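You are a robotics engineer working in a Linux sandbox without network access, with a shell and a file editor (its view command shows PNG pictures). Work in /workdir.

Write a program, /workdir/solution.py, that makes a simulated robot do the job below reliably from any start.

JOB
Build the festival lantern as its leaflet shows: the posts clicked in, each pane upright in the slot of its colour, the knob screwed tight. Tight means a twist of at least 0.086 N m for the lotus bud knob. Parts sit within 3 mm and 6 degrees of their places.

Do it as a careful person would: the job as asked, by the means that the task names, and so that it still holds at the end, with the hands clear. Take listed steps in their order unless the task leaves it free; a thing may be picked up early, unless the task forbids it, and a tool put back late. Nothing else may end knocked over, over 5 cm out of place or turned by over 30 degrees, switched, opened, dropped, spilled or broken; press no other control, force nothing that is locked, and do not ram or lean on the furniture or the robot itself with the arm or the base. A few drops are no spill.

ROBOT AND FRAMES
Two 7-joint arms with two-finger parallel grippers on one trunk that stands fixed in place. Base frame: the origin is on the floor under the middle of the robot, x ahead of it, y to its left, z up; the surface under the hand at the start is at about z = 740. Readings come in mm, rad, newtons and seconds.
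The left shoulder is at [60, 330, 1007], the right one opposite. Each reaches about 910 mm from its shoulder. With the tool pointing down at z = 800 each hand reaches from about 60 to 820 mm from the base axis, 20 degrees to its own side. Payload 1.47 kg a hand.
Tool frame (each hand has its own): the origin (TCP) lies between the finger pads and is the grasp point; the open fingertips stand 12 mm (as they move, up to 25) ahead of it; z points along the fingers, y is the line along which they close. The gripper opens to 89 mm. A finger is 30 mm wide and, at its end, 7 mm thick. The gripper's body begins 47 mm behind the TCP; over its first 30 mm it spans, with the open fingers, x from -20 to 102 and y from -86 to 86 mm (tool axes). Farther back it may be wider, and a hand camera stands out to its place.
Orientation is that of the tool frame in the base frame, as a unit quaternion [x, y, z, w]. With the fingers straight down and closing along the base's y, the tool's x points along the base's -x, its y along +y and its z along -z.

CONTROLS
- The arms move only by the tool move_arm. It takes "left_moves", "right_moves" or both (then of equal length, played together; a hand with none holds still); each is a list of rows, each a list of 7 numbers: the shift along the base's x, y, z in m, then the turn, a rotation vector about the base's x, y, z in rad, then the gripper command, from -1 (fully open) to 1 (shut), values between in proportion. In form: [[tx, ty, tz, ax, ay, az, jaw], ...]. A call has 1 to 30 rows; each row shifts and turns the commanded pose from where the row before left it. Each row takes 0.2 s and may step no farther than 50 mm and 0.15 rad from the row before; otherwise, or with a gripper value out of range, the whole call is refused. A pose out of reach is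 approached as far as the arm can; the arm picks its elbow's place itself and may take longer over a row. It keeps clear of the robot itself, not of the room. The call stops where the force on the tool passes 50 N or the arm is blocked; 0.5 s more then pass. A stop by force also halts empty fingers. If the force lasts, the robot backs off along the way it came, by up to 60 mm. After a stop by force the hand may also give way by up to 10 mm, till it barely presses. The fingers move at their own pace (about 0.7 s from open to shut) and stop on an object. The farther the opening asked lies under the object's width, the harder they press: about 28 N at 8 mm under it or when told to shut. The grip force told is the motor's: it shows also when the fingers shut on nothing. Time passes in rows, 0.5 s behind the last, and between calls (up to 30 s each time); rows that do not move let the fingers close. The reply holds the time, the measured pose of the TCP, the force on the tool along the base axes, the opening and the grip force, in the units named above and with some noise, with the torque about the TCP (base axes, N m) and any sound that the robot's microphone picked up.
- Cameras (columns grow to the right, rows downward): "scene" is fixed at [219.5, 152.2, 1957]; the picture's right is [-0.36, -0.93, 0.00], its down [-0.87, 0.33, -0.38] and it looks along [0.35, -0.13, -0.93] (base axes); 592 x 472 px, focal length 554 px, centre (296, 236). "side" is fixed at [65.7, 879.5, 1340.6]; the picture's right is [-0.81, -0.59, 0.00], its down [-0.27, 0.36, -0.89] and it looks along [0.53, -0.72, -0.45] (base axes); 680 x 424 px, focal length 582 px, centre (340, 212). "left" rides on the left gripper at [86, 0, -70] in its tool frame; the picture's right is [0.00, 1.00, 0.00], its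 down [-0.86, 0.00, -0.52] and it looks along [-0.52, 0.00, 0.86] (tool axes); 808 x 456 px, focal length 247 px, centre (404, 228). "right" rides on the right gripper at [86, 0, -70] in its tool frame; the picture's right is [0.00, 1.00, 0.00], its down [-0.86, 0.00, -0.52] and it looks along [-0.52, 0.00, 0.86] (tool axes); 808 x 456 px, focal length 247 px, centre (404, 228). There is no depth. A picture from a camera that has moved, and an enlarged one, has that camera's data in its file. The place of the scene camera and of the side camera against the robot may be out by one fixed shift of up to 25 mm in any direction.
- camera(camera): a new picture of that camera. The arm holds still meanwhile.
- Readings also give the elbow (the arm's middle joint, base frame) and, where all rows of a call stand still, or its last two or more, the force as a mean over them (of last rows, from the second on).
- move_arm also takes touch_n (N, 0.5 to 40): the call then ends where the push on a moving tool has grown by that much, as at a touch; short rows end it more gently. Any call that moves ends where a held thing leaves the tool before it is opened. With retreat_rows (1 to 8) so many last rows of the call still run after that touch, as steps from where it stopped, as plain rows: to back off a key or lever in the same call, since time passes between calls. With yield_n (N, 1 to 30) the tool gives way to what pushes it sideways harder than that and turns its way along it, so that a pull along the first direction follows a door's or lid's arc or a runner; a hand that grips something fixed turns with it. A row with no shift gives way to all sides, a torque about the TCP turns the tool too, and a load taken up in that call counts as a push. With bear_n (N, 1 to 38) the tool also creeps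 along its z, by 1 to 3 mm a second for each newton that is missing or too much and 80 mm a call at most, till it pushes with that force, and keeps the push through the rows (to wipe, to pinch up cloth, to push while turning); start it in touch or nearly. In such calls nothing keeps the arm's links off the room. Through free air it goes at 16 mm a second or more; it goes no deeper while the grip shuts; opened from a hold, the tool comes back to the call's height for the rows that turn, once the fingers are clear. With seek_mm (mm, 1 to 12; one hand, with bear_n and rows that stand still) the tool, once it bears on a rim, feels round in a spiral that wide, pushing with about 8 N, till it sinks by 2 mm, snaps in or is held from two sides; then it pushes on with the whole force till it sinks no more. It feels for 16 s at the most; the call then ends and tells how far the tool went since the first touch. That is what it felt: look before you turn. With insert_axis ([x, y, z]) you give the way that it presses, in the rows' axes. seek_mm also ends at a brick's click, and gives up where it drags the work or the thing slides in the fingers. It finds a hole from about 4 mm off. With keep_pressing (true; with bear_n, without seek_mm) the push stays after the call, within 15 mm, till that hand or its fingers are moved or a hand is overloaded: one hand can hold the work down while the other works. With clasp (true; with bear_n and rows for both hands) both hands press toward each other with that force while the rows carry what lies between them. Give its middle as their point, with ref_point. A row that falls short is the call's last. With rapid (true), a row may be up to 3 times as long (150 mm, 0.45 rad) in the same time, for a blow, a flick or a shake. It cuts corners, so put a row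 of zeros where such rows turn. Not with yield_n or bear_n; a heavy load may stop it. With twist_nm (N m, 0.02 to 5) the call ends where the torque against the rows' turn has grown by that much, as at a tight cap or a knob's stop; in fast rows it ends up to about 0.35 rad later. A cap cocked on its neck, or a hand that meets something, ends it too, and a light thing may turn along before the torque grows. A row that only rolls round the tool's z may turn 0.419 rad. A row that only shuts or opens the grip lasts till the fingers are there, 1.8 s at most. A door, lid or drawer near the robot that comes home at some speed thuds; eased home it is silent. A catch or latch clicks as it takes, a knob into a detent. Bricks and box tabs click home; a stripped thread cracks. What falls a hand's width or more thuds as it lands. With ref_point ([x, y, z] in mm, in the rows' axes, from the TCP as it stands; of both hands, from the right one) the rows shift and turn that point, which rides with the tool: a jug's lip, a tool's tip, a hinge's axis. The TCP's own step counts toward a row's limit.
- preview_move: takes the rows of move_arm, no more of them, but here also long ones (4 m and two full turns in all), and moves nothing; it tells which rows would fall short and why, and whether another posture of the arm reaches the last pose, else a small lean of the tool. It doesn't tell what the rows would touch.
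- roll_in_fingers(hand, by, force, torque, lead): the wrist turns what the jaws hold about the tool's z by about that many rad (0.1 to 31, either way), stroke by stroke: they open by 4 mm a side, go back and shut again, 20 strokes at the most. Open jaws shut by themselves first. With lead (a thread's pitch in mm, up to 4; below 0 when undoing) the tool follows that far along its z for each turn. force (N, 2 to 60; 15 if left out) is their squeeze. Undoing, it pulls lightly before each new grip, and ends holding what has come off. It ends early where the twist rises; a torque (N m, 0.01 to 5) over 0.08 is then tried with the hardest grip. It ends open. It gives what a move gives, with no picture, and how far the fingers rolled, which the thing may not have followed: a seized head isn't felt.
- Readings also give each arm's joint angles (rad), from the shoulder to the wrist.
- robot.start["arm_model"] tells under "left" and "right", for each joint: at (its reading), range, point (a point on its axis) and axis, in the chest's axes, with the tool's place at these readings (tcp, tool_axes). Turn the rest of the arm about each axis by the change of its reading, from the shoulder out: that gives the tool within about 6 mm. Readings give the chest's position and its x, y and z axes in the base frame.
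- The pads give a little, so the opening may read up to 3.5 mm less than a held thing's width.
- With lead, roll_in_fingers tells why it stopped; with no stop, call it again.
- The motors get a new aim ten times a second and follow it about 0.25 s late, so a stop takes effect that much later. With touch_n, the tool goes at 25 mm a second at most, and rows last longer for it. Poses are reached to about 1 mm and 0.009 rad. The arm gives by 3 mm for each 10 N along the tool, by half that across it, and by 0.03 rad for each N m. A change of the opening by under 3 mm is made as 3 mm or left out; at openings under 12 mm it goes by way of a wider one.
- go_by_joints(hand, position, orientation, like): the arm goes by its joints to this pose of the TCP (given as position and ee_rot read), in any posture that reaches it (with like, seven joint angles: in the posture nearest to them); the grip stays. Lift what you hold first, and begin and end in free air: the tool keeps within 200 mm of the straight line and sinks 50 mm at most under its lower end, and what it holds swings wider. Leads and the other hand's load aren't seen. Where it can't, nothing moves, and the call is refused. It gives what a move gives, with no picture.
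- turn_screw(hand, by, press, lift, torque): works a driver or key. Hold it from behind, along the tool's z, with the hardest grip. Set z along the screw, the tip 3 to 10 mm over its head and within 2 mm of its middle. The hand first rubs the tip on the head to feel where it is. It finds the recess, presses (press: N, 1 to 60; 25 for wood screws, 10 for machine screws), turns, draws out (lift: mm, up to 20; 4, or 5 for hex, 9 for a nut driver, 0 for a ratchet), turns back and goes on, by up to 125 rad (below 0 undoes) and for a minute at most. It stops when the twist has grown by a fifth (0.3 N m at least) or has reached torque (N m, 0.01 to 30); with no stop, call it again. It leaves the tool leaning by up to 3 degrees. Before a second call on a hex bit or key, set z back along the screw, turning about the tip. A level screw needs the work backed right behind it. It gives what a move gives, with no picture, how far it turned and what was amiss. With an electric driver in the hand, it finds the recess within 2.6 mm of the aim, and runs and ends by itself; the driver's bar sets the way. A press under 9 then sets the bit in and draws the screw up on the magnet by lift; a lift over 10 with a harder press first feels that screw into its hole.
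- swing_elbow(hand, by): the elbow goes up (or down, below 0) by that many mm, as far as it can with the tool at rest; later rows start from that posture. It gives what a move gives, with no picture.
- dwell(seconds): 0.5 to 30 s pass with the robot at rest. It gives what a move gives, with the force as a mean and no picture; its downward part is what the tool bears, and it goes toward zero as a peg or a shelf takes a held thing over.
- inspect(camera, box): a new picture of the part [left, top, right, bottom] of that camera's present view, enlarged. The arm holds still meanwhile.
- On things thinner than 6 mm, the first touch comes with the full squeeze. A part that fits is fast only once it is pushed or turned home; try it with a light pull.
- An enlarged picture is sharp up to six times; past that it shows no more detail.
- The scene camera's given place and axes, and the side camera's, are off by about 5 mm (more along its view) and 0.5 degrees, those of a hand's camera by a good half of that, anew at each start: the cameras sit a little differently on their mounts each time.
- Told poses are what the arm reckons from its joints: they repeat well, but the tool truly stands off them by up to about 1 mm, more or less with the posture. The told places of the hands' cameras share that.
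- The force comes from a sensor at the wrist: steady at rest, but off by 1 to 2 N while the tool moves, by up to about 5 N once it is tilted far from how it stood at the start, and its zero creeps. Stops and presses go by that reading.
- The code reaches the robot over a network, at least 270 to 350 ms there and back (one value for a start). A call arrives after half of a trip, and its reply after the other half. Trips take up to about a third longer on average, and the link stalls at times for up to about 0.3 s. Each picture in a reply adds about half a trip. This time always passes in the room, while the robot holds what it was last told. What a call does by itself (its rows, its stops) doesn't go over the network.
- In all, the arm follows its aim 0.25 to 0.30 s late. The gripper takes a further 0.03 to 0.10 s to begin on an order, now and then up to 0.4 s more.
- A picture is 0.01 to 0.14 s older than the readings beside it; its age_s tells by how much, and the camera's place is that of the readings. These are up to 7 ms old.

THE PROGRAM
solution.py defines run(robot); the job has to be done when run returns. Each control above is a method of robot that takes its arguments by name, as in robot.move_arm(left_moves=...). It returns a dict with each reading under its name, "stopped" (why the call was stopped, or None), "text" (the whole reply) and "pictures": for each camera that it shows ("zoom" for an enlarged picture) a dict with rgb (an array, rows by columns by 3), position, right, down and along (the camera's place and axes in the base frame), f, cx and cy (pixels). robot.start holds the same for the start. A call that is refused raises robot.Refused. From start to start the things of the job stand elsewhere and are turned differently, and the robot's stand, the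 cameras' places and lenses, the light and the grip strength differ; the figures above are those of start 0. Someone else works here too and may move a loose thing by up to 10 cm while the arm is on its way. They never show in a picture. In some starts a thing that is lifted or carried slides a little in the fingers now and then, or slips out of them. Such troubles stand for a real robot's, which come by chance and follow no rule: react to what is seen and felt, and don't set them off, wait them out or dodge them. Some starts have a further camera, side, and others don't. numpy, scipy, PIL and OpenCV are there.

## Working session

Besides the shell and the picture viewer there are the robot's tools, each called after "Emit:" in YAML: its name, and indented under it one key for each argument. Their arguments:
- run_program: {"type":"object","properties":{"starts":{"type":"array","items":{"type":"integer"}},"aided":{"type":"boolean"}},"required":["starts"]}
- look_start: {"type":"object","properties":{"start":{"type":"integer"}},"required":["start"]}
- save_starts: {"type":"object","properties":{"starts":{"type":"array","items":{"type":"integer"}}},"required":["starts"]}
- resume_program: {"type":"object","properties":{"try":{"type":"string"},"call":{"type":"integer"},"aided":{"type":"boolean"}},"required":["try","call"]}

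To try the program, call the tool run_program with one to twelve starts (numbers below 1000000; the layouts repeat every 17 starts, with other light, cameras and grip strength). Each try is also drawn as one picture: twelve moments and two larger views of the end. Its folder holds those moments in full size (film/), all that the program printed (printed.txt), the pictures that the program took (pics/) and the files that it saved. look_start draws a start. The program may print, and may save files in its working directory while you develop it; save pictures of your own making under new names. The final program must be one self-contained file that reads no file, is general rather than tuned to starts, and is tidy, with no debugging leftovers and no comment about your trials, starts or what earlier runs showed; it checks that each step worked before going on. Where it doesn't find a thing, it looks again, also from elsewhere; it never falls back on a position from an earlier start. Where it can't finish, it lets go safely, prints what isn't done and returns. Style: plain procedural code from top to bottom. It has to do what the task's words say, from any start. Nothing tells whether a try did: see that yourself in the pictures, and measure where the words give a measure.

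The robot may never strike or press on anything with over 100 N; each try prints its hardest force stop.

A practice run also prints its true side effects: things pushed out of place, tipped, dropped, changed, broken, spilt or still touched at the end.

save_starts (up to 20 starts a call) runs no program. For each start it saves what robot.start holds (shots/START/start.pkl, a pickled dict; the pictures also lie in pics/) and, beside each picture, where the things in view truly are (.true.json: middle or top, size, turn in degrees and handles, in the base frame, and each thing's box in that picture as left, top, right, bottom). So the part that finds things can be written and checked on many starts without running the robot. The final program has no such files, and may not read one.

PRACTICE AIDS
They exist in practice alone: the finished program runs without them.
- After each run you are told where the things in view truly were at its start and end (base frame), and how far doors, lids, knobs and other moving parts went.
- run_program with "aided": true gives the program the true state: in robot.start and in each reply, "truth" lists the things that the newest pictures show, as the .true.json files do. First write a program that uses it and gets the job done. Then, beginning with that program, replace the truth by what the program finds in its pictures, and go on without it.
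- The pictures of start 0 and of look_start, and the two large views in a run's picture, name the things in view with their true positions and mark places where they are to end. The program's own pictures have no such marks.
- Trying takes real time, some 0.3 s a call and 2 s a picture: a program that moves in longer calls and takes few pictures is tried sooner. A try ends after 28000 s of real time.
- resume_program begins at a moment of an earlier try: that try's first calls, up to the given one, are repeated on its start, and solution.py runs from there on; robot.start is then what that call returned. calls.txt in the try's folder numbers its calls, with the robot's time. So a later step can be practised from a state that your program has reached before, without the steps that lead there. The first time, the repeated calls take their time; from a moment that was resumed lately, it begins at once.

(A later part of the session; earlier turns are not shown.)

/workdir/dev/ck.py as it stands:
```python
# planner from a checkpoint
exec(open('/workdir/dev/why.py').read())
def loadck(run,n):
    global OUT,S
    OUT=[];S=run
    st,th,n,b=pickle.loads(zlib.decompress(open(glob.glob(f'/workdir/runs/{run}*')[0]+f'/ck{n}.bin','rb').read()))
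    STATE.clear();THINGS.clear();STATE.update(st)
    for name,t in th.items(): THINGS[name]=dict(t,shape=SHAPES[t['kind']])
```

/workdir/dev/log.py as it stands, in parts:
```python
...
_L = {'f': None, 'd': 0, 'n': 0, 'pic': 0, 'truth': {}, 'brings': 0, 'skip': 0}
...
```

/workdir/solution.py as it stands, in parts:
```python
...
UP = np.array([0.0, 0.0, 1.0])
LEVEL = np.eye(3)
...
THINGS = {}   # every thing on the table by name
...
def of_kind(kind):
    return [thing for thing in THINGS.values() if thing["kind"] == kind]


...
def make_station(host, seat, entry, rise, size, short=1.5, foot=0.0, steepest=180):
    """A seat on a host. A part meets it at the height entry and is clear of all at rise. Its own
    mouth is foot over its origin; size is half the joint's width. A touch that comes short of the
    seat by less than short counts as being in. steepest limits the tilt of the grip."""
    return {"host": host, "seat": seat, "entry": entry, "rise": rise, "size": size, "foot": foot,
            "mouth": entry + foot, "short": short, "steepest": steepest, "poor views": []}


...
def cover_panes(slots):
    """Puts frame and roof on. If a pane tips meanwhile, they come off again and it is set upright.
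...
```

```bash
cd /workdir && cat mk.sh build.sh && cat dev/log.py && export OMP_NUM_THREADS=1 OPENBLAS_NUM_THREADS=1 && (time python3 dev/fake.py '[0]' 1) 2>&1 | tail -15
```

```text
#!/bin/bash
# mk.sh [RUN CALL] : dev build with logging; with RUN CALL embeds that checkpoint. env STOP=n stops before the n+1th step
cd /workdir; : > /tmp/ck.py
if [ -n "$1" ]; then echo "CHECKPOINT='$(base64 -w0 $(ls -d runs/$1*)/ck$2.bin)'" > /tmp/ck.py; fi
[ -n "$STOP" ] && echo "STOP_AFTER=$STOP" >> /tmp/ck.py
./build.sh /tmp/ck.py dev/log.py $EXTRA
#!/bin/bash
# build.sh [dev file...]: solution.py = src + dev tails
cd /workdir; cat src/*.py "$@" > solution.py; python3 -m py_compile solution.py


# ======== dev tail: logging, overlays, checkpoints
import pickle, zlib, base64, time as _time, traceback, os
np.set_printoptions(suppress=True, precision=1, linewidth=200)
_L = {'f': None, 'd': 0, 'n': 0, 'pic': 0, 'truth': {}, 'brings': 0, 'skip': 0}
CHECKPOINT = globals().get('CHECKPOINT')
def log(*a):
    _L['f'].write(' ' * _L['d'] + ' '.join(str(x) for x in a) + '\n'); _L['f'].flush()
def _nm(x):
    if isinstance(x, dict):
        if 'name' in x: return x['name']
        if 'camera' in x: return 'view:' + x['camera']
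        if 'tilt' in x: return f"grip{x['tilt']}/{x['width']}"
        if 'host' in x: return f"@{x['host']}"
        return '{}'
    if isinstance(x, tuple) and len(x) == 2 and isinstance(x[1], np.ndarray) and x[1].shape == (3, 3): return str(x[0])
    if isinstance(x, (list, tuple)): return '[' + ' '.join(_nm(y) for y in x[:6]) + ']'
    if isinstance(x, float): return f'{x:.2f}'
    if callable(x): return x.__name__
    return str(x)[:40]
class Logged:
    def __init__(s, r): s.r = r; s.start = r.start; s.Refused = r.Refused
    def __getattr__(s, name):
        def call(**k):
            try: rep = getattr(s.r, name)(**k)
            except s.r.Refused as e:
                log('REFUSED', name, e); raise
            _L['n'] += 1
            for t in rep.get('truth') or []: _L['truth'][t['name'] + (str(np.round(np.array(t['centre'][:2]) / 25)) if 'post' in t['name'] else '')] = t
            if name in ('camera', 'inspect'):
                STATE['truth'] = rep.get('truth'); return rep
            h = k.get('hand') or ('left' if 'left_moves' in k else 'right')
            opt = {a: b for a, b in k.items() if not a.endswith('_moves') and a not in ('hand', 'like', 'position', 'orientation')}
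            extra = [l for l in rep['text'].split('\n') if not l.startswith(('left_', 'right_', 'time', 'chest', 'truth', 'left joints', 'right joints'))]
            log(f"#{_L['n']} t{rep['time']:.0f} {name if name != 'move_arm' else ''} {h[0]}{len(k.get(h + '_moves', []))}", opt or '', np.array(rep[h + '_position']), 'F', np.array(rep[h + '_contact_force']), 'T', (np.array(rep[h + '_torque']) * 1000).round().astype(int), 'w', rep[h + '_width'], rep[h + '_grasp_force'], rep['stopped'] or '', ' | '.join(extra)[:700])
            return rep
        return call
def _trace(name):
    f = globals()[name]
    def g(*a, **k):
        log('>', name, *[_nm(x) for x in a]); _L['d'] += 1; t0 = _time.process_time()
        try: r = f(*a, **k)
        finally: _L['d'] -= 1
        dt = _time.process_time() - t0
        log('<', name, _nm(r), f'({dt:.0f}s)' if dt > 2 else ''); return r
    g.__name__ = name; globals()[name] = g
def _overlay(view, things):
    if not things: return np.zeros((9, 9, 3), np.uint8)
    im = np.clip(view['rgb'][:, :, ::-1], 0, 255).astype(np.uint8).copy()
    P, n = edges_in_sight(view, things, 500)
    for q in project(view, P): cv2.circle(im, tuple((q * 8).round().astype(int).tolist()), 6, (255, 255, 0), -1, cv2.LINE_AA, 3)
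    return im
def _pose(t):
    p, a = t['pose']; return f"{t['name']} {p} yaw {heading(a[:, 0]) / DEG:.1f} z {a[:2, 2] / DEG}"
_fit = fit
_photo = photo
def photo(*a):
    v = _photo(*a)
    if v: v['call'] = _L['n']
    return v
def _snap(views, extra):
    st = {k: v for k, v in STATE.items() if k not in ('robot', 'first views', 'truth')}
    th = {n: {k: v for k, v in t.items() if k != 'shape'} for n, t in THINGS.items()}
    vs = [{k: x for k, x in v.items() if k not in ('rgb', 'maps')} for v in views]
    with open('snaps.bin', 'ab') as f: pickle.dump((_L['pic'] + 1, zlib.compress(pickle.dumps((st, th, vs, extra)))), f)
def fit(views, free, *a, **k):
    if _L.get('mute'): return _fit(views, free, *a, **k)
    _snap(views, ([(t['name'], p, w) for t, p, w in free], a))
    before = [t['pose'] for t, _, _ in free]; r = _fit(views, free, *a, **k); ids = []
    for v in views:
        _L['pic'] += 1; ids.append(_L['pic'])
        if v['camera'] in HANDS or _L.get('all'):
            im = _overlay(v, [m for t, _, _ in free for m in family(t)]); cv2.putText(im, f"{_L['pic']} {v['camera']} #{_L['n']}", (5, 20), 0, .7, (0, 255, 255), 2)
            cv2.imwrite(f"f{_L['pic']:04d}.jpg", im, [1, 88])
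    for (t, _, _), b in list(zip(free, before))[:2]:
        e = evidence([t], views)
        log('fit', ids, views[0]['camera'], _pose(t), 'moved', t['pose'][0] - b[0], f'{norm(turn_of(t["pose"][1] @ b[1].T)) / DEG:.1f}deg ev {e[0]:.2f} {e[1]:.2f} {e[2]}')
    return r
_sight = sight_base
def sight_base(c):
    _L['mute'] = 1; r = _sight(c); _L['mute'] = 0
    for v, seen, w in r: log('sight', c, _pose({'name': 'base', 'pose': compose(v['told'], seen)}))
    return r
_solve = solve_mounts
def solve_mounts(s):
    r = _solve(s); log('solved', _pose(THINGS['base']))
    for v, seen, w in s: log('  resid', v['camera'], _pose({'name': '', 'pose': compose(compose(v['told'], STATE['mounts'][v['camera']]), seen)}))
    return r
def _save(tag):
    st = {k: v for k, v in STATE.items() if k not in ('robot', 'first views', 'truth')}
    st['first views'] = {c: dict(v, rgb=np.zeros(v['rgb'].shape, np.uint8), maps={}) for c, v in STATE['first views'].items()}
    th = {n: {k: v for k, v in t.items() if k != 'shape'} for n, t in THINGS.items()}
    open(f"ck{_L['n']}.bin", 'wb').write(zlib.compress(pickle.dumps((st, th, _L['n'], _L['brings'])), 9)); log('CHECKPOINT', _L['n'], tag)
def _step(name):
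    f = globals()[name]
    def g(*a, **k):
        if _L['d']: return f(*a, **k)
        if _L['brings'] < _L['skip']:
            _L['brings'] += 1; return True
        _save(name + ' ' + ' '.join(_nm(x) for x in a[:1])); _L['brings'] += 1
        if _L['brings'] > globals().get('STOP_AFTER', 99) or a and _nm(a[0]) == globals().get('STOP_AT'): raise SystemExit
        t0 = STATE['time']; n0 = _L['n']; r = f(*a, **k)
        if not r or name != 'bring' and STATE['time'] - t0 > 260 or name == 'bring' and a[0]['kind'] != 'pane' and STATE['time'] - t0 > (290 if a[0]['kind'] == 'knob' else 130):
            print(name if name != 'bring' else '', *[_nm(x) for x in a[:1]], 'ok' if r else 'FAILED', f"#{n0}-{_L['n']} {STATE['time'] - t0:.0f}s", end='; ')
        return r
    globals()[name] = g
for _n in 'make_room unwind fetch plan_fetch draw_out pick_up stays_put shove plan_shove survey find_lost calibrate read_colours bring slide_base stand_knob plan_move plan_slide take grasp look_at find_again find travel put look_at_joint watch insert enter straighten put_back lower press screw release stand_free set_panes_upright fit_seated find_seated let_go check_seat take_hold look_over_panes find_fallen find_rolled look_round pass_over plan_passing lay_down join unscrew panes_stand open_lantern drag'.split() + globals().get('MORE', []):
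    if _n in globals(): _trace(_n)
for _n in ('survey', 'set_panes_upright', 'bring', 'slide_base', 'set_pane', 'panes_stand'): _step(_n)
_run = run; _stock = take_stock; _build = build
def build():
    try: return _build()
    except Exception: print(traceback.format_exc()[-700:]); log(traceback.format_exc()); raise
_ps = panes_stand
def panes_stand():
    r = _ps(); print('leans', [round(lean_of(p) / DEG, 1) for p in of_kind('pane')]); return r
def take_stock(robot):
    if not CHECKPOINT: return _stock(robot)
    st, th, n, b = pickle.loads(zlib.decompress(base64.b64decode(CHECKPOINT)))
    draw_shapes(); STATE.update(st); STATE['robot'] = robot; _L['n'] = n; _L['skip'] = b
    for name, t in th.items(): THINGS[name] = dict({'stations': []}, **t, shape=SHAPES[t['kind']])
    globals()['go_by_joints'] = lambda *a, _g=go_by_joints: _L['brings'] < b or _g(*a)
def run(robot):
    _L['f'] = open('log.txt', 'w'); t0 = _time.process_time()
    try: _run(Logged(robot))
    except SystemExit: pass
    except Exception: print(traceback.format_exc()[-900:]); log(traceback.format_exc())
    for t in THINGS.values(): log('END', _pose(t), t['host'], t['lost'], t['colour'])
    for c, m in STATE['mounts'].items(): log('mount', c, m[0], turn_of(m[1]) / DEG)
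    print(f"cpu {_time.process_time() - t0:.0f}s calls {_L['n']} time {STATE['time']:.0f}")
0 31s sim552 OK [500. -10.] knobR60 lampL45 drumR50 baseL45 poL0 poL0 poL0 poL0 poL0 poL0 paR0 paR0 paR0 paR20e paR0 paR0 paR20e paR0 frameL0 roofR0 knobR0

real	0m32.235s
user	0m31.600s
sys	0m0.202s
```

```bash
cd /workdir && cat src/80_handle.py
```

```text
# ---------------------------------------------------------------- taking things

def find_again(root, hand, view):
    """Fits a loose thing in a close view; if it is not there, looks for it round about."""
    if view is not None:
        there = settle_on(root, view, [root["pose"]], 10, 0.08)
        if there and evidence(firm_family(root), [view])[0] > 0.75 or settle_anyhow(root, view):
            return True
    for camera in (hand, *fixed_cameras()):
        if find(root, photo(camera), middle_of(root), 150):
            return True
    for member in family(root):
        member["lost"] = True
    return False


def look_at(thing, hand):
    """Measures a thing from the hand that waits by it. False if it is no longer about there."""
    root, before = root_of(thing), middle_of(thing)
    view = photo(hand, room_round([thing], 20 if root is thing else 45))
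    if thing["host"] in HANDS:
        return view is not None and fit_held(thing, [view, photo(thing["host"])], [], 2)
    if view and is_askew(thing):
        fit([view], [afloat(thing, 1.5)])
    elif not find_again(root, hand, view) or view is None:
        return False
    if norm(middle_of(thing) - before) > 12:
        return False
    for rider in riders(root["name"]):
        if rider["kind"] == thing["kind"] and norm(rider["pose"][0] - thing["pose"][0]) < 45:
            find_lean(rider, [view])
    if root is not thing:
        fit([view], [in_holder(thing)], (3, 2, 1.5, 1.0, 0.7))
    elif thing["kind"] == "pane" and not is_askew(thing):
        tell_top(thing, [view])
    if not borne_out([thing], [view]):
        thing.update(host=None, lost=True)
    level_out(root)
    return not thing["lost"]


def centred(pose, thing, grip):
    """A thing's pose in the tool frame after the fingers have shut on it."""
    point = carry(pose, carry(grip["pose"], vec(0, 0, 12)))
    closing = pose[1] @ grip["pose"][1][:, 1]
    if thing["kind"] in ("pane", "base"):
        rotation = align(closing, vec(0, 1, 0))
    else:
        rotation = align(pose[1][:, 2], unit(pose[1][:, 2] * (1, 0, 1)))
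    return shifted(pivoted(pose, rotation, point), -point[1] * vec(0, 1, 0))


def let_go(hand, opening):
    """Opens the fingers and draws them back."""
    for thing in riders(hand):
        thing["host"] = None
    set_opening(hand, opening)
    return go(hand, backed(tool_pose(hand)))


def grasp(thing, hand, grip, angle):
    """Goes to a thing, looks at it and shuts the fingers on it. False if they hold nothing."""
    on_thing = compose((vec(0, 0, 0), spin(angle)), grip["pose"])
    STATE["opening"][hand] = grip["opening"]
    if not ((thing["host"] in HANDS or park(other_hand(hand)))
            and travel(hand, backed(compose(thing["pose"], on_thing)))
            and not thing["lost"] and look_at(thing, hand)):
        return False
    tool = compose(thing["pose"], on_thing)
    if off_goal(hand, backed(tool)) > 25 \
            or hand_gap(obstacles(hand, family(thing)), tool, grip["opening"]) < 0.7:
        return False
    free = force_on(hand)
    if go_exactly(hand, backed(tool, BACK - 5), 1.5) and go(hand, tool, touch_n=5) \
            and go_exactly(hand, tool, touch_n=5) and norm(force_on(hand) - free) < 4:
        set_opening(hand, max(grip["width"] - (5 if thing["kind"] == "drum" else 9), 0))
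        if is_gripped(hand, grip):
            planned = thing["pose"][0], thing["pose"][1] @ spin(angle)
            in_hand = centred(compose(invert(tool_pose(hand)), planned), thing, grip)
            thing.update({"host": hand, "lost": False, "grip": grip,
                          "in hand": (in_hand[0], in_hand[1] @ spin(-angle))})
            return True
    let_go(hand, grip["opening"])
    return False


def stays_put(root, hand):
    """Whether a hand's camera shows that a holder has not come up with what was drawn out of it."""
    view = photo(hand, room_round([root], 20))
    return view is None or settle_on(root, view, [root["pose"]], 5, 0.05) and matches(root, [view])


def draw_out(thing, holder, rise):
    """Draws the held thing up out of its seat. One that leans there would jam, so it is first
    righted by half."""
    hand, (foot, axes) = thing["host"], thing["pose"]
    free = force_on(hand)
    if lean_of(thing) > 2 * DEG:
        righting = align(axes[:, 2], unit(axes[:, 2] + UP))
        go(hand, pivoted(tool_pose(hand), righting, foot), touch_n=6)
    return (go(hand, shifted(tool_pose(hand), rise * UP), touch_n=6)
            and ((free - force_on(hand))[2] < 0.8 or stays_put(root_of(holder), hand)))


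def pick_up(thing):
    """Draws the held thing out from under anything and up, till it and the hand are free."""
    hand, width = thing["host"], thing["grip"]["width"]
    start, tree = STATE["aim"][hand], obstacles(hand, family(thing))
    shift = next((shift for shift in ways_out(thing) if not shift.any() or all(
        hand_gap(tree, shifted(start, share * shift + 2 * UP), width) > 2
        for share in (0.25, 0.5, 0.75, 1))), 0 * UP)
    load = skin_of([thing]) + shift
    rise = next((rise for rise in range(12, 200, 10) if load_gap(tree, load + rise * UP) > 8
                 and hand_gap(tree, shifted(start, shift + rise * UP), width) > 8), 200)
    poses = straight(start, shifted(start, shift + 2 * UP), 5) if shift.any() else []
    return play(hand, poses, touch_n=6) and go(hand, shifted(tool_pose(hand), rise * UP), touch_n=6)


def take(thing, hand, grip, angle):
    """Grasps a thing and draws it free. Where that fails, it is left as it was."""
    host, rise = thing["host"], rise_of(thing)
    if not grasp(thing, hand, grip, angle):
        return False
    start = STATE["aim"][hand]
    if not (draw_out(thing, THINGS[host], rise) if host else pick_up(thing)) \
            and thing["host"] == hand:
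        play(hand, straight(STATE["aim"][hand], start, 5), touch_n=8)
        let_go(hand, grip["opening"])
        thing.update(host=host, lost=host is None)
    return thing["host"] == hand


def fetch(thing):
    """Pinches a fallen thing anyhow and lays it where there is room. False without such a grip."""
    plan = plan_fetch(thing)
    if plan is None:
        return False
    thing["failures"].append(None)
    if take(thing, *plan, 0.0):
        lay_down(thing)
    return True


def shove(thing):
    """Pushes a fallen thing along with the shut fingers, to where it is easier to take."""
    plan = plan_shove(thing)
    if plan is None:
        return
    hand, tool, shift = plan
    STATE["opening"][hand] = 0
    if not (park(other_hand(hand)) and travel(hand, backed(tool))):
        return
    if go_exactly(hand, backed(tool, 15)) and go(hand, tool, touch_n=4):
        play(hand, straight(STATE["aim"][hand], shifted(STATE["aim"][hand], shift), 5), touch_n=4)
        set_pose(thing, shifted(thing["pose"], (tool_pose(hand)[0] - tool[0]) * (0.8, 0.8, 0)))
    go(hand, backed(tool_pose(hand)))
    thing["lost"] = True


def pass_over(thing, station):
    """Passes the held thing from hand to hand till it is held by a grip that serves at a station."""
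    tried = []
    for _ in range(5):
        giver, held, plan = thing["host"], thing["grip"], plan_passing(thing, station, tried)
        if plan is None:
            return False
        (meeting, grip, angle), taker = plan, other_hand(giver)
        tried.append(meeting)
        if park(taker) and travel(giver, meeting) and thing["host"] == giver \
                and grasp(thing, taker, grip, angle):
            let_go(giver, held["opening"])
            park(giver)
        if thing["host"] not in HANDS:
            return False
        if thing["host"] == taker and grip["places"] and abs(grip["tilt"]) <= station["steepest"]:
            return True
    return False


def lay_down(thing):
    """Lowers the held thing onto a free part of the table, turned so that it has least far to
    fall, and lets go."""
    hand, shape, ranked = thing["host"], thing["shape"], []
    park(other_hand(hand))
    for spot in free_spots(hand, thing):
        for lean, roll in grid((0, 0.3, 0.6, 0.9), span(2.4, 0.4)):
            axes = tool_axes(heading(spot - shoulder(hand)[:2]), lean) @ spin(roll)
            pose = compose((0 * UP, axes), thing["in hand"])
            tips, body = table_gaps((TABLE * UP, axes), STATE[hand + "_width"])
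            low = min(carry(pose, shape["skin"])[:, 2].min(), tips, body - 10)
            x, y, z = carry(pose, shape["middle"])
            fall = TABLE + z - low - carry(at_rest(thing, pose), shape["middle"])[2]
            ranked.append((fall + 2 * abs(roll) + 4 * lean,
                           (vec(*spot, TABLE + 25) - (x, y, low), axes)))
    for _, tool in sorted(ranked, key=lambda pair: pair[0]):
        easy = postures(hand, [tool, backed(tool)])[1].max() < 0.9
        if thing["host"] != hand or easy and travel(hand, tool):
            break
    if thing["host"] == hand:
        aim = STATE["aim"][hand]
        play(hand, straight(aim, (vec(*aim[0][:2], TABLE + 10), aim[1]), 10), touch_n=3)
        let_go(hand, min(thing["grip"]["opening"] + 10, OPEN))
    thing["lost"] = True


# ---------------------------------------------------------------- watching a joint

def height_over(thing, station):
    return thing["pose"][0][2] - seat_pose(station)[0][2]


def joint_of(station):
    """Points that enclose the place where a thing meets its seat."""
    reach = (-station["size"], station["size"])
    return seat_pose(station)[0] + grid(reach, reach, (-8, 8)) + station["mouth"] * UP


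def watch(hand, thing, station):
    """Takes the free hand to where its camera best shows the held thing go into its seat.

    The holding hand's camera can't tell well how the thing lies between the pads."""
    seat, held = seat_pose(station)[0], tool_pose(thing["host"])
    cloud, height = obstacles(hand).data, height_over(thing, station)
    tree = cKDTree(np.vstack([cloud, cloud - height * UP, cloud + BACK * UP]))
    skin = skin_of([thing])
    skin = np.r_[skin[thinned(len(skin), 30)], joint_of(station) + height * UP]
    lens, others, ranked = lens_of(hand), known_things(family(thing)), []
    for pose, awkward in viewpoints(hand, seat, tree, (230, 320), (930, 1020, 1110), (0.45, 0.85)):
        view = lens_at(lens, pose)
        seen = in_sight(view, np.r_[skin, skin - height * UP], others).reshape(2, -1).mean(1)
        ray = middle_of(thing) - height * UP - view["told"][0]
        merit = seen[0] * (0.3 + seen[1]) * (0.4 + abs(unit(ray) @ held[1][:, 1]))
        if seen[0] > 0.4:
            tried = sum(norm(pose[0] - spot) < 120 for spot in station["poor views"])
            ranked.append((norm(ray) / 1500 + 0.4 * awkward + 0.5 * tried - merit, pose))
    return go_and_look(hand, ranked, tree)


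def in_fingers(thing, play):
    """A held thing, free to slide and turn on the pads, as fit takes it."""
    twist = 3 if thing["kind"] in ("frame", "roof") else 1
    return thing, pivot_of(thing), freedom(play * vec(1.5, 0.3, 1.5), play * vec(0.5, 2.5, twist),
                                           tool_pose(thing["host"])[1])


def find_twist(thing, views):
    """Turns a six-sided thing that is held by its hub as the views show it best."""
    if thing["shape"]["fold"] == 6:
        turns = np.outer(span(30 * DEG, DEG), thing["pose"][1][:, 2])
        scores = sum(sweep(thing, view, np.zeros((1, 3)), turns, 2.0, 150, 250) for view in views)
        set_pose(thing, pivoted(thing["pose"], turn(turns[scores.argmax()]), pivot_of(thing)))


def fit_held(thing, views, roots, sideways):
    """Fits a held thing along with things on the table. False if the views don't bear it out.

    The last so many views show it from the side; only they can tell if it slid in the fingers."""
    start, fits = thing["pose"], []
    for slid in (False, True) if sideways else (False,):
        set_pose(thing, start)
        if slid:
            find_twist(thing, views)
            search(thing, views[-sideways:], 28, 0.6)
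        fit(views, [in_fingers(thing, 1.0 if sideways else 0.1)]
            + [resting(root, 2.0) for root in roots])
        fits.append((merit_of(thing, views) - 0.03 * slid, [view["error"] for view in views],
                     [member["pose"] for member in (thing, *roots)]))
    _, errors, poses = max(fits, key=lambda row: row[0])
    for view, error in zip(views, errors):
        view["error"] = error
    for member, pose in zip((thing, *roots), poses):
        set_pose(member, pose)
    if not matches(thing, views):
        set_pose(thing, start)
        return False
    sunk = start[0][2] - thing["pose"][0][2]
    common = sum(TABLE - root["pose"][0][2] for root in roots)
    set_pose(thing, shifted(thing["pose"], (sunk if abs(sunk - common) < 1.2 else common) * UP))
    thing["in hand"] = compose(invert(tool_pose(thing["host"])), thing["pose"])
    return True


def look_at_joint(thing, station, watchers):
    """Measures the held thing and what it goes into, in the same pictures. False if either is
    not as it should be."""
    hand, root = thing["host"], root_of(THINGS[station["host"]])
    own = [view for view in (photo(hand), photo(hand, joint_of(station))) if view]
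    across = [photo(camera, np.r_[room_round([thing], 35), joint_of(station)])
              for camera in watchers]
    views = own + [view for view in across if view]
    set_pose(root, at_rest(root, root["pose"]))
    start = root["pose"]
    held = fit_held(thing, views, [root], len(views) - len(own))
    if watchers and not matches(root, views):
        set_pose(root, start)
        search(root, views, 8, 0.05)
        held = fit_held(thing, views, [root], len(views) - len(own))
    pose, stands = root["pose"], matches(root, views)
    if not stands:
        stands = find_again(root, hand, None) and norm(root["pose"][0] - pose[0]) < 1.5
        if stands:
            set_pose(root, pose)
    level_out(root)
    return held and stands


def matches(thing, views):
    """Whether each view that shows enough of a thing has its edges where they should be."""
    found = [evidence(firm_family(thing), [view]) for view in views]
    return all(count < 40 or edges > 0.6 for edges, _, count in found)


# ---------------------------------------------------------------- joining things

def tool_over(thing, station, angle, height):
    """The tool's pose that has the held thing so high over its seat."""
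    position, axes = seat_pose(station)
    return compose((position + height * UP, axes @ spin(angle)), invert(thing["in hand"]))


def off_line(thing, station, goal):
    """How far aside the held thing's joint is from where it would be with the tool at the goal."""
    joint = seat_pose(station)[0] + (height_over(thing, station) + station["foot"]) * UP
    change = compose(goal, invert(tool_pose(thing["host"])))
    twist = abs(turn_of(change[1])[2]) * station["size"] if thing["shape"]["fold"] else 0
    return norm((carry(change, joint) - joint)[:2]) + 0.5 * twist


def enter(thing, station, angle, aside, free):
    """Eases the held thing into the mouth of its seat in small steps, each of which also
    corrects it sideways. False if it meets the rim."""
    hand, entry, height = thing["host"], station["entry"], height_over(thing, station)
    for step in range(20):
        goal = shifted(tool_over(thing, station, angle, height), aside)
        waiting = 0.6 < height - entry < 3.2 and step < 10 and off_line(thing, station, goal) > 0.35
        down = 0.3 if waiting else min(2.0, max(1.3, height - entry - 2.5))
        go(hand, shifted(eased(hand, goal), -down * UP))
        if thing["host"] != hand:
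            return False
        height = height_over(thing, station)
        if height < max(entry - 3, station["short"]) or (force_on(hand) - free)[2] > 2.5:
            break
    return height < max(entry - 2, station["short"])


def lower(thing, station):
    """Lowers the held thing till it meets something, and harder if it sticks on the way in.
    False if it does not get to its seat."""
    hand = thing["host"]
    for push in (3, 5, 8):
        drop, aim = height_over(thing, station) + 8, STATE["aim"][hand]
        play(hand, straight(aim, shifted(aim, -drop * UP), 2.0), touch_n=push)
        if thing["host"] != hand or height_over(thing, station) < station["short"]:
            return thing["host"] == hand
    return False


def insert(thing, station, angle):
    """Brings the held thing down from over its seat and in. Where it meets the rim, it is
    lifted and tried a little aside, best the way that the rim pushed it."""
    hand, aside = thing["host"], 0 * UP
    go_exactly(hand, tool_over(thing, station, angle, height_over(thing, station)), 1.5)
    free = force_on(hand)
    if not (go(hand, tool_over(thing, station, angle, station["entry"] + 7), touch_n=5)
            and thing["host"] == hand and look_at_joint(thing, station, [])):
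        return False
    for guess in ring_of(1.0, 0, 5)[[0, 2, 4, 1, 3]]:
        if enter(thing, station, angle, aside, free):
            return lower(thing, station)
        push = (force_on(hand) - free) * (1, 1, 0)
        aside = aside + 0.8 * unit(push) if norm(push) > 1 else seat_pose(station)[1] @ guess
        go(hand, shifted(tool_pose(hand), 4 * UP))
        if thing["host"] != hand or norm(force_on(hand) - free) > 3:
            break
    return False


def join(thing, station, angle, watchers):
    """Measures the held thing over its seat and lowers it in. The knob goes only a little way
    down its stud, so it is looked at once more."""
    seat = seat_pose(station)[0]
    if not (look_at_joint(thing, station, watchers) and norm(seat_pose(station)[0] - seat) < 12
            and insert(thing, station, angle)):
        return False
    return thing["kind"] != "knob" or (look_at_joint(thing, station, watchers)
                                       and height_over(thing, station) < station["short"])


def put(thing, station, angle):
    """Carries the held thing to a station and lowers it in. It is still held when this ends."""
    hand = thing["host"]
    for _ in range(3):
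        grip = dict(thing["grip"], pose=invert(thing["in hand"]))
        cost, better = best_stance(hand, obstacles(hand, family(thing), parked=True), thing,
                                   seat_pose(station), station["rise"], grip)
        angle = better if cost < math.inf else angle
        if not (park(other_hand(hand)) and thing["host"] == hand
                and travel(hand, tool_over(thing, station, angle, station["rise"]))
                and thing["host"] == hand):
            return False
        if station["host"] is None:
            return lower(thing, station)
        watcher = other_hand(hand)
        watchers = [watcher] if watch(watcher, thing, station) else fixed_cameras()
        if thing["host"] == hand and join(thing, station, angle, watchers):
            return True
        if thing["host"] != hand:
            return False
        station["poor views"].append(tool_pose(watcher)[0])
        go(hand, shifted(tool_pose(hand),
                         max(station["rise"] - height_over(thing, station), 0) * UP))
        if thing["host"] != hand or THINGS[station["host"]]["lost"]:
            return False
    return False


def press(post, station):
    """Pushes the held post straight down, a little harder each time, till it clicks."""
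    hand = post["host"]
    (position, axes), aim, free = tool_pose(hand), STATE["aim"][hand], force_on(hand)[2]
    clicked = False
    for _ in range(25):
        push = force_on(hand)[2] - free
        if clicked or push > 45.5 or post["host"] != hand:
            break
        down = min(4.0, (47 - push) / 1.5)
        moved = go(hand, (vec(*position[:2], tool_pose(hand)[0][2] - down), axes))
        clicked = "snap" in STATE["text"] or "click" in STATE["text"]
        if not moved:
            return clicked
    play(hand, straight(STATE["aim"][hand], (vec(*aim[0][:2], tool_pose(hand)[0][2]), aim[1])))
    return clicked


def check_seat(thing, station):
    """Whether the hands' cameras show a thing at a station, where one of the hands just had it."""
    hands = sorted(HANDS, key=lambda hand: norm(tool_pose(hand)[0] - middle_of(thing)))
    views = [view for view in (photo(hand, room_round([thing], 45)) for hand in hands) if view]
    return fit_seated(thing, station, views)


def roll(hand, by):
    """Rolls the knob along its thread by so many rad, or till it resists; then True."""
    note(STATE["robot"].roll_in_fingers(hand=hand, by=by, force=15, torque=TWIST if by > 0 else 1,
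                                        lead=math.copysign(1, by)))
    STATE["aim"][hand] = tool_pose(hand)
    return "torque asked" in str(STATE["stopped"])


def screw(knob, station):
    """Turns the held knob down its thread till it is tight on the roof. After a short first
    stroke the hand lets go and sets itself true to the knob."""
    hand = knob["host"]
    by, over_knob = 0.8, tool_pose(hand)[0][2] - knob["pose"][0][2]
    for _ in range(9):
        tight = roll(hand, by) and by > 0
        set_opening(hand, knob["grip"]["opening"])
        if not check_seat(knob, station):
            return False
        if tight and height_over(knob, station) < 2:
            return True
        by, axes = -min(by / 2, 7) if tight else 20, tool_pose(hand)[1]
        go_exactly(hand, (knob["pose"][0] + over_knob * UP, align(axes[:, 2], -UP) @ axes),
                   touch_n=5)
    return False


def stand_free(pane, hand):
    """Opens the fingers round a pane, at first only a little. It has play in its slot and may
    tip; then it is taken again and set down a little to the other side."""
    home, aside = tool_pose(hand), 0.0
    across = home[1][:, 1]
    for tries_left in range(11, -1, -1):
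        for opening in (10.5, 17):
            STATE["opening"][hand] = opening
            stand_still(hand, 6)
        views = [photo(hand, room_round([pane], 10))]
        find_lean(pane, views)
        fit(views, [in_holder(pane)])
        lean = pane["pose"][1][:, 2] @ across
        if abs(lean) < 1.4 * DEG or not tries_left:
            break
        aside = np.clip(aside - math.copysign(0.3, lean), -0.6, 0.6)
        set_opening(hand, 0)
        for rise in (2.0, -0.3):
            go(hand, shifted(home, aside * across + rise * UP))


def is_at(thing, station):
    return not thing["lost"] and thing["station"] is station and thing["host"] == station["host"]


def sits_at(thing, station):
    """Whether a thing is known to sit right in a station's seat; a pane may yet lean there."""
    off = norm(thing["pose"][0] - seat_pose(station)[0])
    return is_at(thing, station) and (off < 4 if thing["kind"] == "pane"
                                      else off < 2.5 and lean_of(thing) < 4.5 * DEG)


def take_hold(thing, station):
    """Grasps a thing where it is, by a grip that suits its station. Gives the hand, or None."""
    here = make_station(None, thing["pose"], 0, 0, 0, steepest=station["steepest"])
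    cost, *hop = best_hop(thing, here, here, {}, grips_of(thing["kind"]))
    if cost == math.inf:
        return None
    if grasp(thing, *hop[:3]):
        return hop[0]
    thing["failures"].append((hop[0], hop[1]["cost"]))
    return None


def release(thing, station, hand):
    """Lets go of a thing at its station and checks with both cameras that it sits right."""
    thing.update(host=station["host"], station=station, lost=False)
    if thing["kind"] == "pane" and station["host"] == "base":
        stand_free(thing, hand)
    let_go(hand, max(thing["grip"]["opening"], STATE["opening"][hand]))
    if station["host"] is None:
        set_pose(thing, at_rest(thing, thing["pose"]))
        return look_at(thing, hand) and is_upright(thing["pose"]) == is_upright(station["seat"])
    return check_seat(thing, station) and sits_at(thing, station)


def straighten(pane):
    """Takes a pane that leans against a rail of its slot and sets it upright."""
    hand = take_hold(pane, pane["station"])
    if hand:
        foot, axes = pane["pose"]
        go_exactly(hand, pivoted(tool_pose(hand), align(axes[:, 2], UP), foot), touch_n=8)
        release(pane, pane["station"], hand)
```

```bash
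cd /workdir && ls -d runs/031* && grep CHECKPOINT runs/031_start3*/log.txt | tail -8; grep CHECKPOINT $(ls -d runs/031_start1 runs/031_start1_* 2>/dev/null | head -1)/log.txt | tail -4; cat dev/drop.py; df -h /workdir | tail -1
```

```text
runs/031_start1
runs/031_start10
runs/031_start11
runs/031_start13
runs/031_start14
runs/031_start3
runs/031_start5
runs/031_start8
CHECKPOINT 847 bring pane 3
CHECKPOINT 932 set_pane pane 5
CHECKPOINT 932 bring pane 5
CHECKPOINT 981 set_panes_upright {}
CHECKPOINT 1075 bring frame
CHECKPOINT 1110 bring roof
CHECKPOINT 1144 bring knob
CHECKPOINT 1203 panes_stand 
CHECKPOINT 698 set_pane pane 6
CHECKPOINT 698 bring pane 6
CHECKPOINT 746 set_pane pane 1
CHECKPOINT 746 bring pane 1

# ======== dev: drop things on purpose to practise the recovery (aided runs give the truth)
_D = {}
_KIND = {'lamp': 'lamp', 'drum': 'drum', 'post': 'post', 'pane': 'pane', 'knob': 'knob', 'frame': 'frame', 'roof': 'roof'}
def _truth(thing):
    seen = {}
    for c in fixed_cameras():
        for t in STATE['robot'].camera(camera=c).get('truth') or []: seen[(t['name'], tuple(np.round(t['centre'])))] = t
    key = thing['colour'] if thing['kind'] == 'pane' else thing['kind']
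    return [f"{t['name']} {t['centre']} yaw {t['yaw']} tilt {t['tilt']}" for t in seen.values() if thing['kind'] in t['name'] and (thing['kind'] != 'post' or abs(t['centre'][2] - 813) > 2.5 and abs(t['centre'][2] - 826) > 1.5) and (thing['kind'] != 'pane' or t['tilt'] > 9 or t['centre'][2] < 802)]
_play = play
def play(hand, poses, **options):
    if not _D:
        g = _D['rng'] = np.random.default_rng(int(STATE['first views']['scene']['told'][0][0] * 100) % 9999 + globals().get('DROP_SEED', 0))
        _D['left'] = {k: g.random() < p for k, p in globals().get('DROP_P', {'lamp': .6, 'drum': .6, 'knob': .4, 'frame': .3, 'roof': .3}).items()}
        _D['left'].update({f'post {k}': True for k in g.permutation(6)[:globals().get('DROP_POSTS', 2)] + 1}); _D['left'].update({f'pane {k}': True for k in g.permutation(6)[:globals().get('DROP_PANES', 3)] + 1})
    held = riders(hand)
    if not (held and len(poses) >= 7 and not options and _D['left'].get(held[0]['name'])): return _play(hand, poses, **options)
    thing = held[0]; _D['left'][thing['name']] = False; k = int(_D['rng'].integers(1, min(len(poses) - 4, 12)))
    jaw = lambda w: float(np.clip(1 - 2 * w / OPEN, -1, 1)); rows = []
    for i, (position, axes) in enumerate(poses[:k + 3]):
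        aim = STATE['aim'][hand]
        rows.append([*((position - aim[0]) / 1000).tolist(), *turn_of(axes @ aim[1].T).round(6).tolist(), jaw(STATE['opening'][hand] if i < k else thing['grip']['width'] + 14)]); STATE['aim'][hand] = position, axes
    note(STATE['robot'].move_arm(**{hand + '_moves': rows})); STATE['robot'].dwell(seconds=1.5); _play(hand, [STATE['aim'][hand]])
    STATE['stopped'] = 'the held thing left the tool'; _D['last'] = thing['name']
    log('DROP', thing['name'], 'at', middle_of(thing), 'TRUTH', _truth(thing)); print(f"DROP {thing['name']}", end=' ')
    return False
_ff = find_fallen
def find_fallen(thing, *a):
    r = _ff(thing, *a); log('FOUND', r, thing['name'], middle_of(thing), 'z', thing['pose'][1][:, 2] * 100, thing['host'], 'askew', is_askew(thing), 'TRUTH', _truth(thing)); return r
/dev/vda        252G   11G   71G  13% /
```

```bash
cd /workdir && cat src/55_survey.py
```

```text
# ---------------------------------------------------------------- the survey

BLOCK_HOLES = [(hole, LEVEL) for hole in grid((-40, 0, 40), (-20, 20), [5])]
RACK_SLOTS = [(vec(0, 35 * k - 87.5, 6), LEVEL) for k in range(6)]
SOCKETS = [(corner, LEVEL) for corner in ring_of(POST_RING, PLATE)]
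SLOTS = [(spin((60 * k + 30) * DEG) @ vec(SLOT_RING, 0, PLATE), spin((60 * k + 120) * DEG))
         for k in range(6)]


def fixed_cameras():
    return [camera for camera in ("scene", "side") if camera in STATE["mounts"]]


def loose_things():
    return [thing for thing in THINGS.values() if thing["host"] is None]


def list_things():
    for kind in ("leaflet", "base", "roof", "frame", "rack", "block", "drum", "lamp", "knob"):
        add_thing(kind, kind)
    for k, (hole, slot) in enumerate(zip(BLOCK_HOLES, RACK_SLOTS)):
        for kind, holder, seat in (("post", "block", hole), ("pane", "rack", slot)):
            thing = add_thing(f"{kind} {k + 1}", kind, seat, holder)
            thing["station"] = holder_station(holder, seat)


def lookouts():
    """Views to search in, one after the other: the fixed cameras, then the hands from above."""
    for camera in fixed_cameras():
        yield photo(camera)
    for hand in HANDS:
        park(hand)
    for camera in fixed_cameras():
        yield photo(camera)
    for hand in HANDS:
        for x, y in ((480, 120), (640, 120), (640, 400), (400, 400)):
            if travel(hand, (vec(x, SIDE[hand] * y, 1090), tool_axes(0, 0.5))):
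                yield photo(hand)
        park(hand)


def find_lost(things):
    """Searches for those of the things that are lost, from one place after another."""
    views = lookouts()
    while any(thing["lost"] for thing in things):
        view = next(views, None)
        if view is None:
            return False
        for thing in things:
            if thing["lost"]:
                find(thing, view)
    return True


def fit_seated(thing, station, views):
    """Fits a thing that should be at a station, and what carries it. False if it is not there.
    The knob may be anywhere up its thread."""
    fold, fits = thing["shape"]["fold"], []
    turned = heading((seat_pose(station)[1].T @ thing["pose"][1])[:, 0])
    turned -= wrap(turned, 2 * math.pi / fold) if fold else 0
    for gap in (0, 2, 4, 6) if thing["kind"] == "knob" else (0,):
        set_pose(thing, compose(seat_pose(station), (gap * UP, spin(turned))))
        thing.update(host=station["host"], station=station, lost=False)
        find_lean(thing, views)
        thing["host"] = None
        fit(views, [resting(root_of(THINGS[station["host"]]), 2.0), in_holder(thing)])
        fits.append((evidence([thing], views)[0], thing["pose"]))
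    set_pose(thing, max(fits, key=lambda pair: pair[0])[1])
    there = borne_out([thing], views)
    thing.update(host=station["host"] if there else None, lost=not there)
    if there:
        level_out(root_of(thing))
    return there


def level_out(thing):
    """Sets a thing and its riders to the heights at which they must rest, if they are near them.
    The arm knows heights better than pictures tell them."""
    rest = seat_pose(thing["station"]) if thing["host"] else at_rest(thing, thing["pose"])
    drop = thing["pose"][0][2] - rest[0][2]
    if abs(drop) < 1.5:
        set_pose(thing, shifted(thing["pose"], -drop * UP))
    for rider in riders(thing["name"]):
        level_out(rider)


def share_in_sight(view, things):
    """How much of what the view could show of the things is not hidden by anything else."""
    clear = dict(view, grippers={}, balls=np.zeros((0, 4)), alone=True)
    return len(edges_in_sight(view, things, 9999)[0]) / max(
        len(edges_in_sight(clear, things, 9999)[0]), 1) * in_picture(view, skin_of(things)).mean()


def refresh(reach=5.0, least=5.0):
    """Checks in the scene camera that the loose things in sight still are where they were."""
    view = photo("scene")
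    for thing in loose_things():
        if thing["lost"] or is_askew(thing) or share_in_sight(view, family(thing)) < 0.7:
            continue
        before = thing["pose"]
        if not settle_on(thing, view, [before], reach, 0.03):
            close = photo("scene", room_round(family(thing), 20))
            if not (close and settle_on(thing, close, [before], reach, 0.03)):
                find(thing, view, middle_of(thing), 140)
        if norm(thing["pose"][0] - before[0]) < least:
            set_pose(thing, before)


def sight_base(camera):
    """The base's pose as a camera shows it, free in every way, with the weights of that pose."""
    base = THINGS["base"]
    start, view = base["pose"], photo(camera, room_round([base], 30))
    if view is None or share_in_sight(view, [base]) < 0.4:
        return []
    search(base, [view], 35, 0.1)
    found, best, sighting = base["pose"], 0.0, []
    for depth in span(8 if camera in HANDS else 24, 4 if camera in HANDS else 12):
        set_pose(base, shifted(found, depth * unit(found[0] - view["told"][0])))
        spread = fit([view], [(base, base["pose"][0], freedom([15] * 3, [1.0] * 3))],
                     (3, 2.5, 1.5, 1.0, 0.7, 0.7, 0.7))
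        spread += np.linalg.inv(freedom([0.4] * 3, [0.1] * 3))
        share = evidence([base], [view])[0]
        if share > best and borne_out([base], [view]):
            best, sighting = share, [(view, compose(invert(eye_of(view)), base["pose"]),
                                      np.linalg.cholesky(np.linalg.inv(spread)).T)]
    set_pose(base, start)
    return sighting


def solve_mounts(sightings):
    """Sets how each camera really sits, so that all sightings agree on one base on the table."""
    cameras, base = list(STATE["mounts"]), THINGS["base"]
    slack = np.concatenate([[3 if camera in HANDS else 15] * 3 + [0.4 * DEG] * 3
                            for camera in cameras])

    def unpack(numbers):
        mounts = {camera: (six[:3], turn(six[3:]))
                  for camera, six in zip(cameras, (numbers[3:] * slack).reshape(-1, 6))}
        return (vec(*numbers[:2], TABLE), spin(numbers[2] * DEG)), mounts

    def misfits(numbers):
        (position, axes), mounts = unpack(numbers)
        rows = [numbers[3:]]
        for view, seen, weights in sightings:
            pose = compose(compose(view["told"], mounts[view["camera"]]), seen)
            rows.append(weights @ np.r_[pose[0] - position, turn_of(pose[1] @ axes.T)])
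        return np.concatenate(rows)

    first = np.r_[base["pose"][0][:2], heading(base["pose"][1][:, 0]) / DEG, 0 * slack]
    solution = least_squares(misfits, first, loss="soft_l1", f_scale=2)
    if (np.abs(solution.fun[len(slack):]).reshape(-1, 6).max(1) > 5).sum() > 2:
        return False
    pose, STATE["mounts"] = unpack(solution.x)
    shift = (pose[0] - base["pose"][0]) * (1, 1, 0)
    for thing in loose_things():
        set_pose(thing, shifted(thing["pose"], shift))
    set_pose(base, pose)
    return True


def calibrate():
    """Looks at the base with every camera, the hands' from several sides, to learn their mounts."""
    sightings = [sighting for camera in fixed_cameras() for sighting in sight_base(camera)]
    for hand in HANDS:
        toward = (THINGS["base"]["pose"][0] - shoulder(hand)) * (1, 1, 0)
        bearing, count = heading(toward), len(sightings)
        for lean, roll, height in ((0.1, 1.3, 205), (0.7, 0, 190), (0.1, -1.3, 205), (0, 0, 190)):
            spot = shoulder(hand) + unit(toward) * min(norm(toward) - 15, 640 + 120 * lean)
            axes = tool_axes(bearing, lean) @ spin(roll)
            if travel(hand, (vec(*spot[:2], TABLE + height), axes)):
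                sightings += sight_base(hand)
        park(hand)
        if len(sightings) < count + 3:
            return False
    return solve_mounts(sightings)


def read_colours():
    """Tells the panes' colours, and the colours of the base's slots."""
    panes, rack, base = of_kind("pane"), THINGS["rack"], THINGS["base"]
    views = [photo(camera, room_round(panes, 10)) for camera in fixed_cameras()]
    views = [view for view in views if view]
    settle_on(rack, views[0], [rack["pose"]], 8, 0.03)
    for pane in panes:
        find_lean(pane, views[:1])
    fit(views, [in_holder(pane) for pane in panes], (4, 2.5, 1.5, 1.0))
    bar = grid(range(-26, 27, 2), (-1, 0, 1), [118])
    for pane, colour in zip(panes, sort_colours([carry(p["pose"], bar) for p in panes], views)):
        pane["colour"] = colour
    view = photo("scene", room_round([base], 10))
    fit([view], [resting(base)])
    rails = grid(range(-24, 25, 2), (-5.2, 5.2), [11.8])
    patches = [carry(compose(base["pose"], slot), rails) for slot in SLOTS]
    STATE["slots"] = dict(zip(sort_colours(patches, [view]), SLOTS))


def in_holder(thing):
    """A part that stands in a hole or slot with some play, as fit takes it."""
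    shifts, turns = {"pane": ([2.5, 0.7, 0.3], [1.5, 0.3, 1.2]),
                     "knob": ([1.5, 1.5, 2.0], [1.0, 1.0, 0.01]),
                     }.get(thing["kind"], ([0.7, 0.7, 0.3], [2.0, 2.0, 0.01]))
    return thing, thing["pose"][0], freedom(shifts, turns, thing["pose"][1])


def find_lean(thing, views):
    """Leans a pane in its slot, or a post in its hole, as the views show it best."""
    foot, axes = seat_pose(thing["station"])
    if thing["kind"] == "pane":
        foot = foot + np.clip((thing["pose"][0] - foot) @ axes[:, 0], -9, 9) * axes[:, 0]
        axes = axes @ spin(0 if axes[:, 0] @ thing["pose"][1][:, 0] > 0 else math.pi)
        turns = np.outer(span(8 * DEG, 0.5 * DEG), axes[:, 0])
    elif thing["kind"] == "post" and evidence([thing], views)[0] < 0.7:
        turns = grid(span(8, 1), span(8, 1), [0]) * DEG
    else:
        return
    set_pose(thing, (foot, axes))
    scores = sum(sweep(thing, view, np.zeros((1, 3)), turns, 1.0, 200, 250) for view in views)
    set_pose(thing, (foot, turn(turns[scores.argmax()]) @ axes))


def mean_leans(panes, take_views):
    """Leans the panes as three looks show them on average, for a free pane may be rocking."""
    ups = np.zeros((len(panes), 3))
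    for _ in range(3):
        views = take_views()
        fit(views, [resting(THINGS["base"], 1.5)])
        for up, pane in zip(ups, panes):
            find_lean(pane, views)
        fit(views, [resting(THINGS["base"], 0.1)] + [in_holder(pane) for pane in panes])
        ups += [pane["pose"][1][:, 2] for pane in panes]
    for up, pane in zip(ups, panes):
        foot, axes = pane["pose"]
        set_pose(pane, (foot, align(axes[:, 2], unit(up)) @ axes))
    level_out(THINGS["base"])


def look_over_panes():
    """Measures from right above the open lantern how its panes lean. False if it can't."""
    base = THINGS["base"]
    hand = min(HANDS, key=lambda hand: norm(tool_pose(hand)[0] - base["pose"][0]))
    axes = tool_axes(heading(base["pose"][0] - shoulder(hand)), 0.54)
    STATE["opening"][hand] = OPEN
    if not (park(other_hand(hand))
            and travel(hand, (base["pose"][0] + 340 * UP - axes @ vec(86, 0, -70), axes))):
        return False
    mean_leans(of_kind("pane"), lambda: [photo(hand, room_round(family(base), 10))])
    return True


def lean_of(thing):
    return math.acos(min(thing["pose"][1][2, 2], 1))


def survey():
    """Finds everything and learns how the cameras sit."""
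    list_things()
    for _ in range(3):
        if not find_lost(loose_things()):
            return False
        if calibrate():
            refresh(12, 0)
            read_colours()
            return True
        for thing in THINGS.values():
            thing["lost"] = True
    return False
```

```bash
cd /workdir && cat > dev/x_cover.py <<'E'

_first = {'spu': True, 'frame': True, 'stand': True}
_spu = set_panes_upright
def set_panes_upright(slots):
    return _first.pop('spu', False) or _spu(slots)
_br = bring
def bring(thing, goals, *a):
    if thing['name'] == 'frame' and _first.pop('frame', False):
        thing['station'] = goals[0]; return True
    return _br(thing, goals, *a)
_ps2 = panes_stand
def panes_stand():
    r = _ps2(); print('stand', r)
    return _first.pop('stand', False) or r
def _build():
    _L['brings'] = _L['skip']
    slots = {p['colour']: p['station'] for p in of_kind('pane')}
    undone = cover_panes(slots)
    if undone: return undone
    on_roof = make_station("roof", (44 * UP, LEVEL), 10, 25, 25, 7.7, steepest=0)
    if not bring(THINGS["knob"], [on_roof], screw): return "the knob"
    return None if panes_stand() else "tipped"
E
EXTRA=dev/x_cover.py ./mk.sh 031_start3 1110; ls -la solution.py
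```

```text
-rw-r--r-- 1 agent agent 178659 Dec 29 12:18 solution.py
```

Emit:
resume_program:
  try: "031_start3"
  call: 1110

```text
start 3: the program ran to its end; ended at 2904 s after 153 calls; force stops 0; side effects: none; picture: runs/032_start3/film.png
truly, at the start (base frame, mm): lantern base middle [620.0, -61.0, 756.0], turned 8.0 degrees; lantern lamp middle [856.0, -230.0, 790.0], turned 134.0 degrees; shadow drum middle [877.0, -326.0, 768.0], turned -79.0 degrees; carp pane middle [627.0, -233.0, 805.0], turned -93.0 degrees; star pane middle [731.0, -238.0, 805.0], turned -93.0 degrees; lotus pane middle [557.0, -230.0, 805.0], turned -93.0 degrees; moon pane middle [662.0, -234.0, 805.0], turned -93.0 degrees; hare pane middle [592.0, -231.0, 805.0], turned -93.0 degrees; drum pane middle [697.0, -236.0, 805.0], turned -93.0 degrees; top frame middle [646.0, 317.0, 772.0], turned -65.0 degrees; lantern roof middle [633.0, -424.0, 762.0], turned -14.0 degrees; lantern post middle [566.0, 158.0, 813.0], turned -91.0 degrees; lantern post middle [606.0, 157.0, 813.0], turned -91.0 degrees; lantern post middle [646.0, 156.0, 813.0], turned -91.0 degrees; lantern post middle [565.0, 118.0, 813.0], turned -91.0 degrees; lantern post middle [605.0, 117.0, 813.0], turned -91.0 degrees
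truly, at the end (base frame, mm): lantern base middle [486.0, -47.0, 756.0], turned 7.0 degrees; lantern lamp middle [487.0, -47.0, 808.0], turned 112.0 degrees; shadow drum middle [486.0, -47.0, 822.0], turned -72.0 degrees; carp pane middle [494.0, -115.0, 817.0], turned -173.0 degrees; star pane middle [550.0, -74.0, 817.0], turned -112.0 degrees; lotus pane middle [547.0, -1.0, 817.0], turned -53.0 degrees; moon pane middle [477.0, 22.0, 817.0], turned -172.0 degrees; hare pane middle [422.0, -21.0, 817.0], turned -112.0 degrees; drum pane middle [432.0, -89.0, 817.0], turned 127.0 degrees; top frame middle [486.0, -47.0, 914.0], turned -112.0 degrees; lantern roof middle [486.0, -47.0, 914.0], turned 7.0 degrees; lantern post middle [535.0, -110.0, 826.0], turned -93.0 degrees; lantern post middle [455.0, -121.0, 826.0], turned 133.0 degrees; lantern post middle [407.0, -57.0, 826.0], turned -85.0 degrees; lantern post middle [565.0, -36.0, 826.0], turned -42.0 degrees; lantern post middle [517.0, 27.0, 826.0], turned -114.0 degrees
panes_stand FAILED #1110-1129 53s; leans [0.8, 3.1, 0.7, 0.3, 0.8, 0.3]
stand False
leans [1.1, 0.6, 0.3, 0.4, 0.6, 0.3]
stand True
leans [1.9, 0.6, 0.5, 0.6, 1.1, 0.5]
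stand True
The lantern is built.
cpu 51s calls 1263 time 2904
```

```bash
cd /workdir && grep -n "def panes_stand" -A32 src/57_fallen.py; grep END runs/032_start3/log.txt | grep pane; grep END runs/031_start3/log.txt | grep pane; tail -3 runs/031_start3/printed.txt | cut -c1-400
```

```text
318:def panes_stand():
319-    """Whether no view from round the lantern shows a pane tipped against a rail."""
320-    base, stand = THINGS["base"], True
321-    views = look_round(base["pose"][0], (260, 340), (900, 970), (0.7, 1.1))
322-    for pane in of_kind("pane"):
323-        (foot, axes), shares = pane["pose"], []
324-        for lean in (7, -7, 0):
325-            set_pose(pane, (foot, turn(lean * DEG * axes[:, 0]) @ axes))
326-            fit(views, [resting(base, 1.5), in_holder(pane)])
327-            shares.append(evidence([pane], views)[0])
328-        stand &= max(shares) < max(shares[-1] + 0.2, 0.72)
329-    return stand
330-
331-
END pane 1 [541.8  -6.6 758.1] yaw 128.0 z [1.2 1.4] base False green
END pane 2 [422.1 -17.9 758. ] yaw -117.3 z [0.6 0.1] base False orange
END pane 3 [ 492.8 -116.8  757.7] yaw 5.8 z [0.3 0.4] base False red
END pane 4 [475.8  21.2 757.5] yaw -173.3 z [0.5 0.3] base False blue
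END pane 5 [429.5 -90.9 758.1] yaw 125.3 z [0.7 0.8] base False purple
END pane 6 [548.5 -75.1 757.5] yaw -112.2 z [0.5 0.2] base False yellow
END pane 1 [543.1  -4.6 758.3] yaw 127.4 z [-0.2 -0.3] base False green
END pane 2 [419.9 -19.1 757.9] yaw -112.5 z [-0.1 -0. ] base False orange
END pane 3 [ 493.2 -116.5  757.5] yaw 6.5 z [0.1 0.4] base False red
END pane 4 [477.1  21.9 757.7] yaw -173.8 z [ 0.1 -0. ] base False blue
END pane 5 [430.  -90.  757.9] yaw 125.7 z [0.8 0.6] base False purple
END pane 6 [549.5 -75.2 757.5] yaw -112.6 z [0.2 0.2] base False yellow
DROP knob stand_knob FAILED #38-106 207s; stand_knob FAILED #187-187 0s; DROP post 1  post 1 ok #231-325 217s; DROP post 4  post 4 ok #325-420 234s; DROP pane 4 set_pane pane 4 ok #572-700 331s; DROP pane 1 DROP pane 3 panes_stand FAILED #1203-1222 58s; leans [0.4, 0.1, 0.5, 0.1, 1.0, 0.3]
Not done: setting upright a pane that has tipped under the roof, and what follows.
cpu 588s calls 1222 time 2782
```

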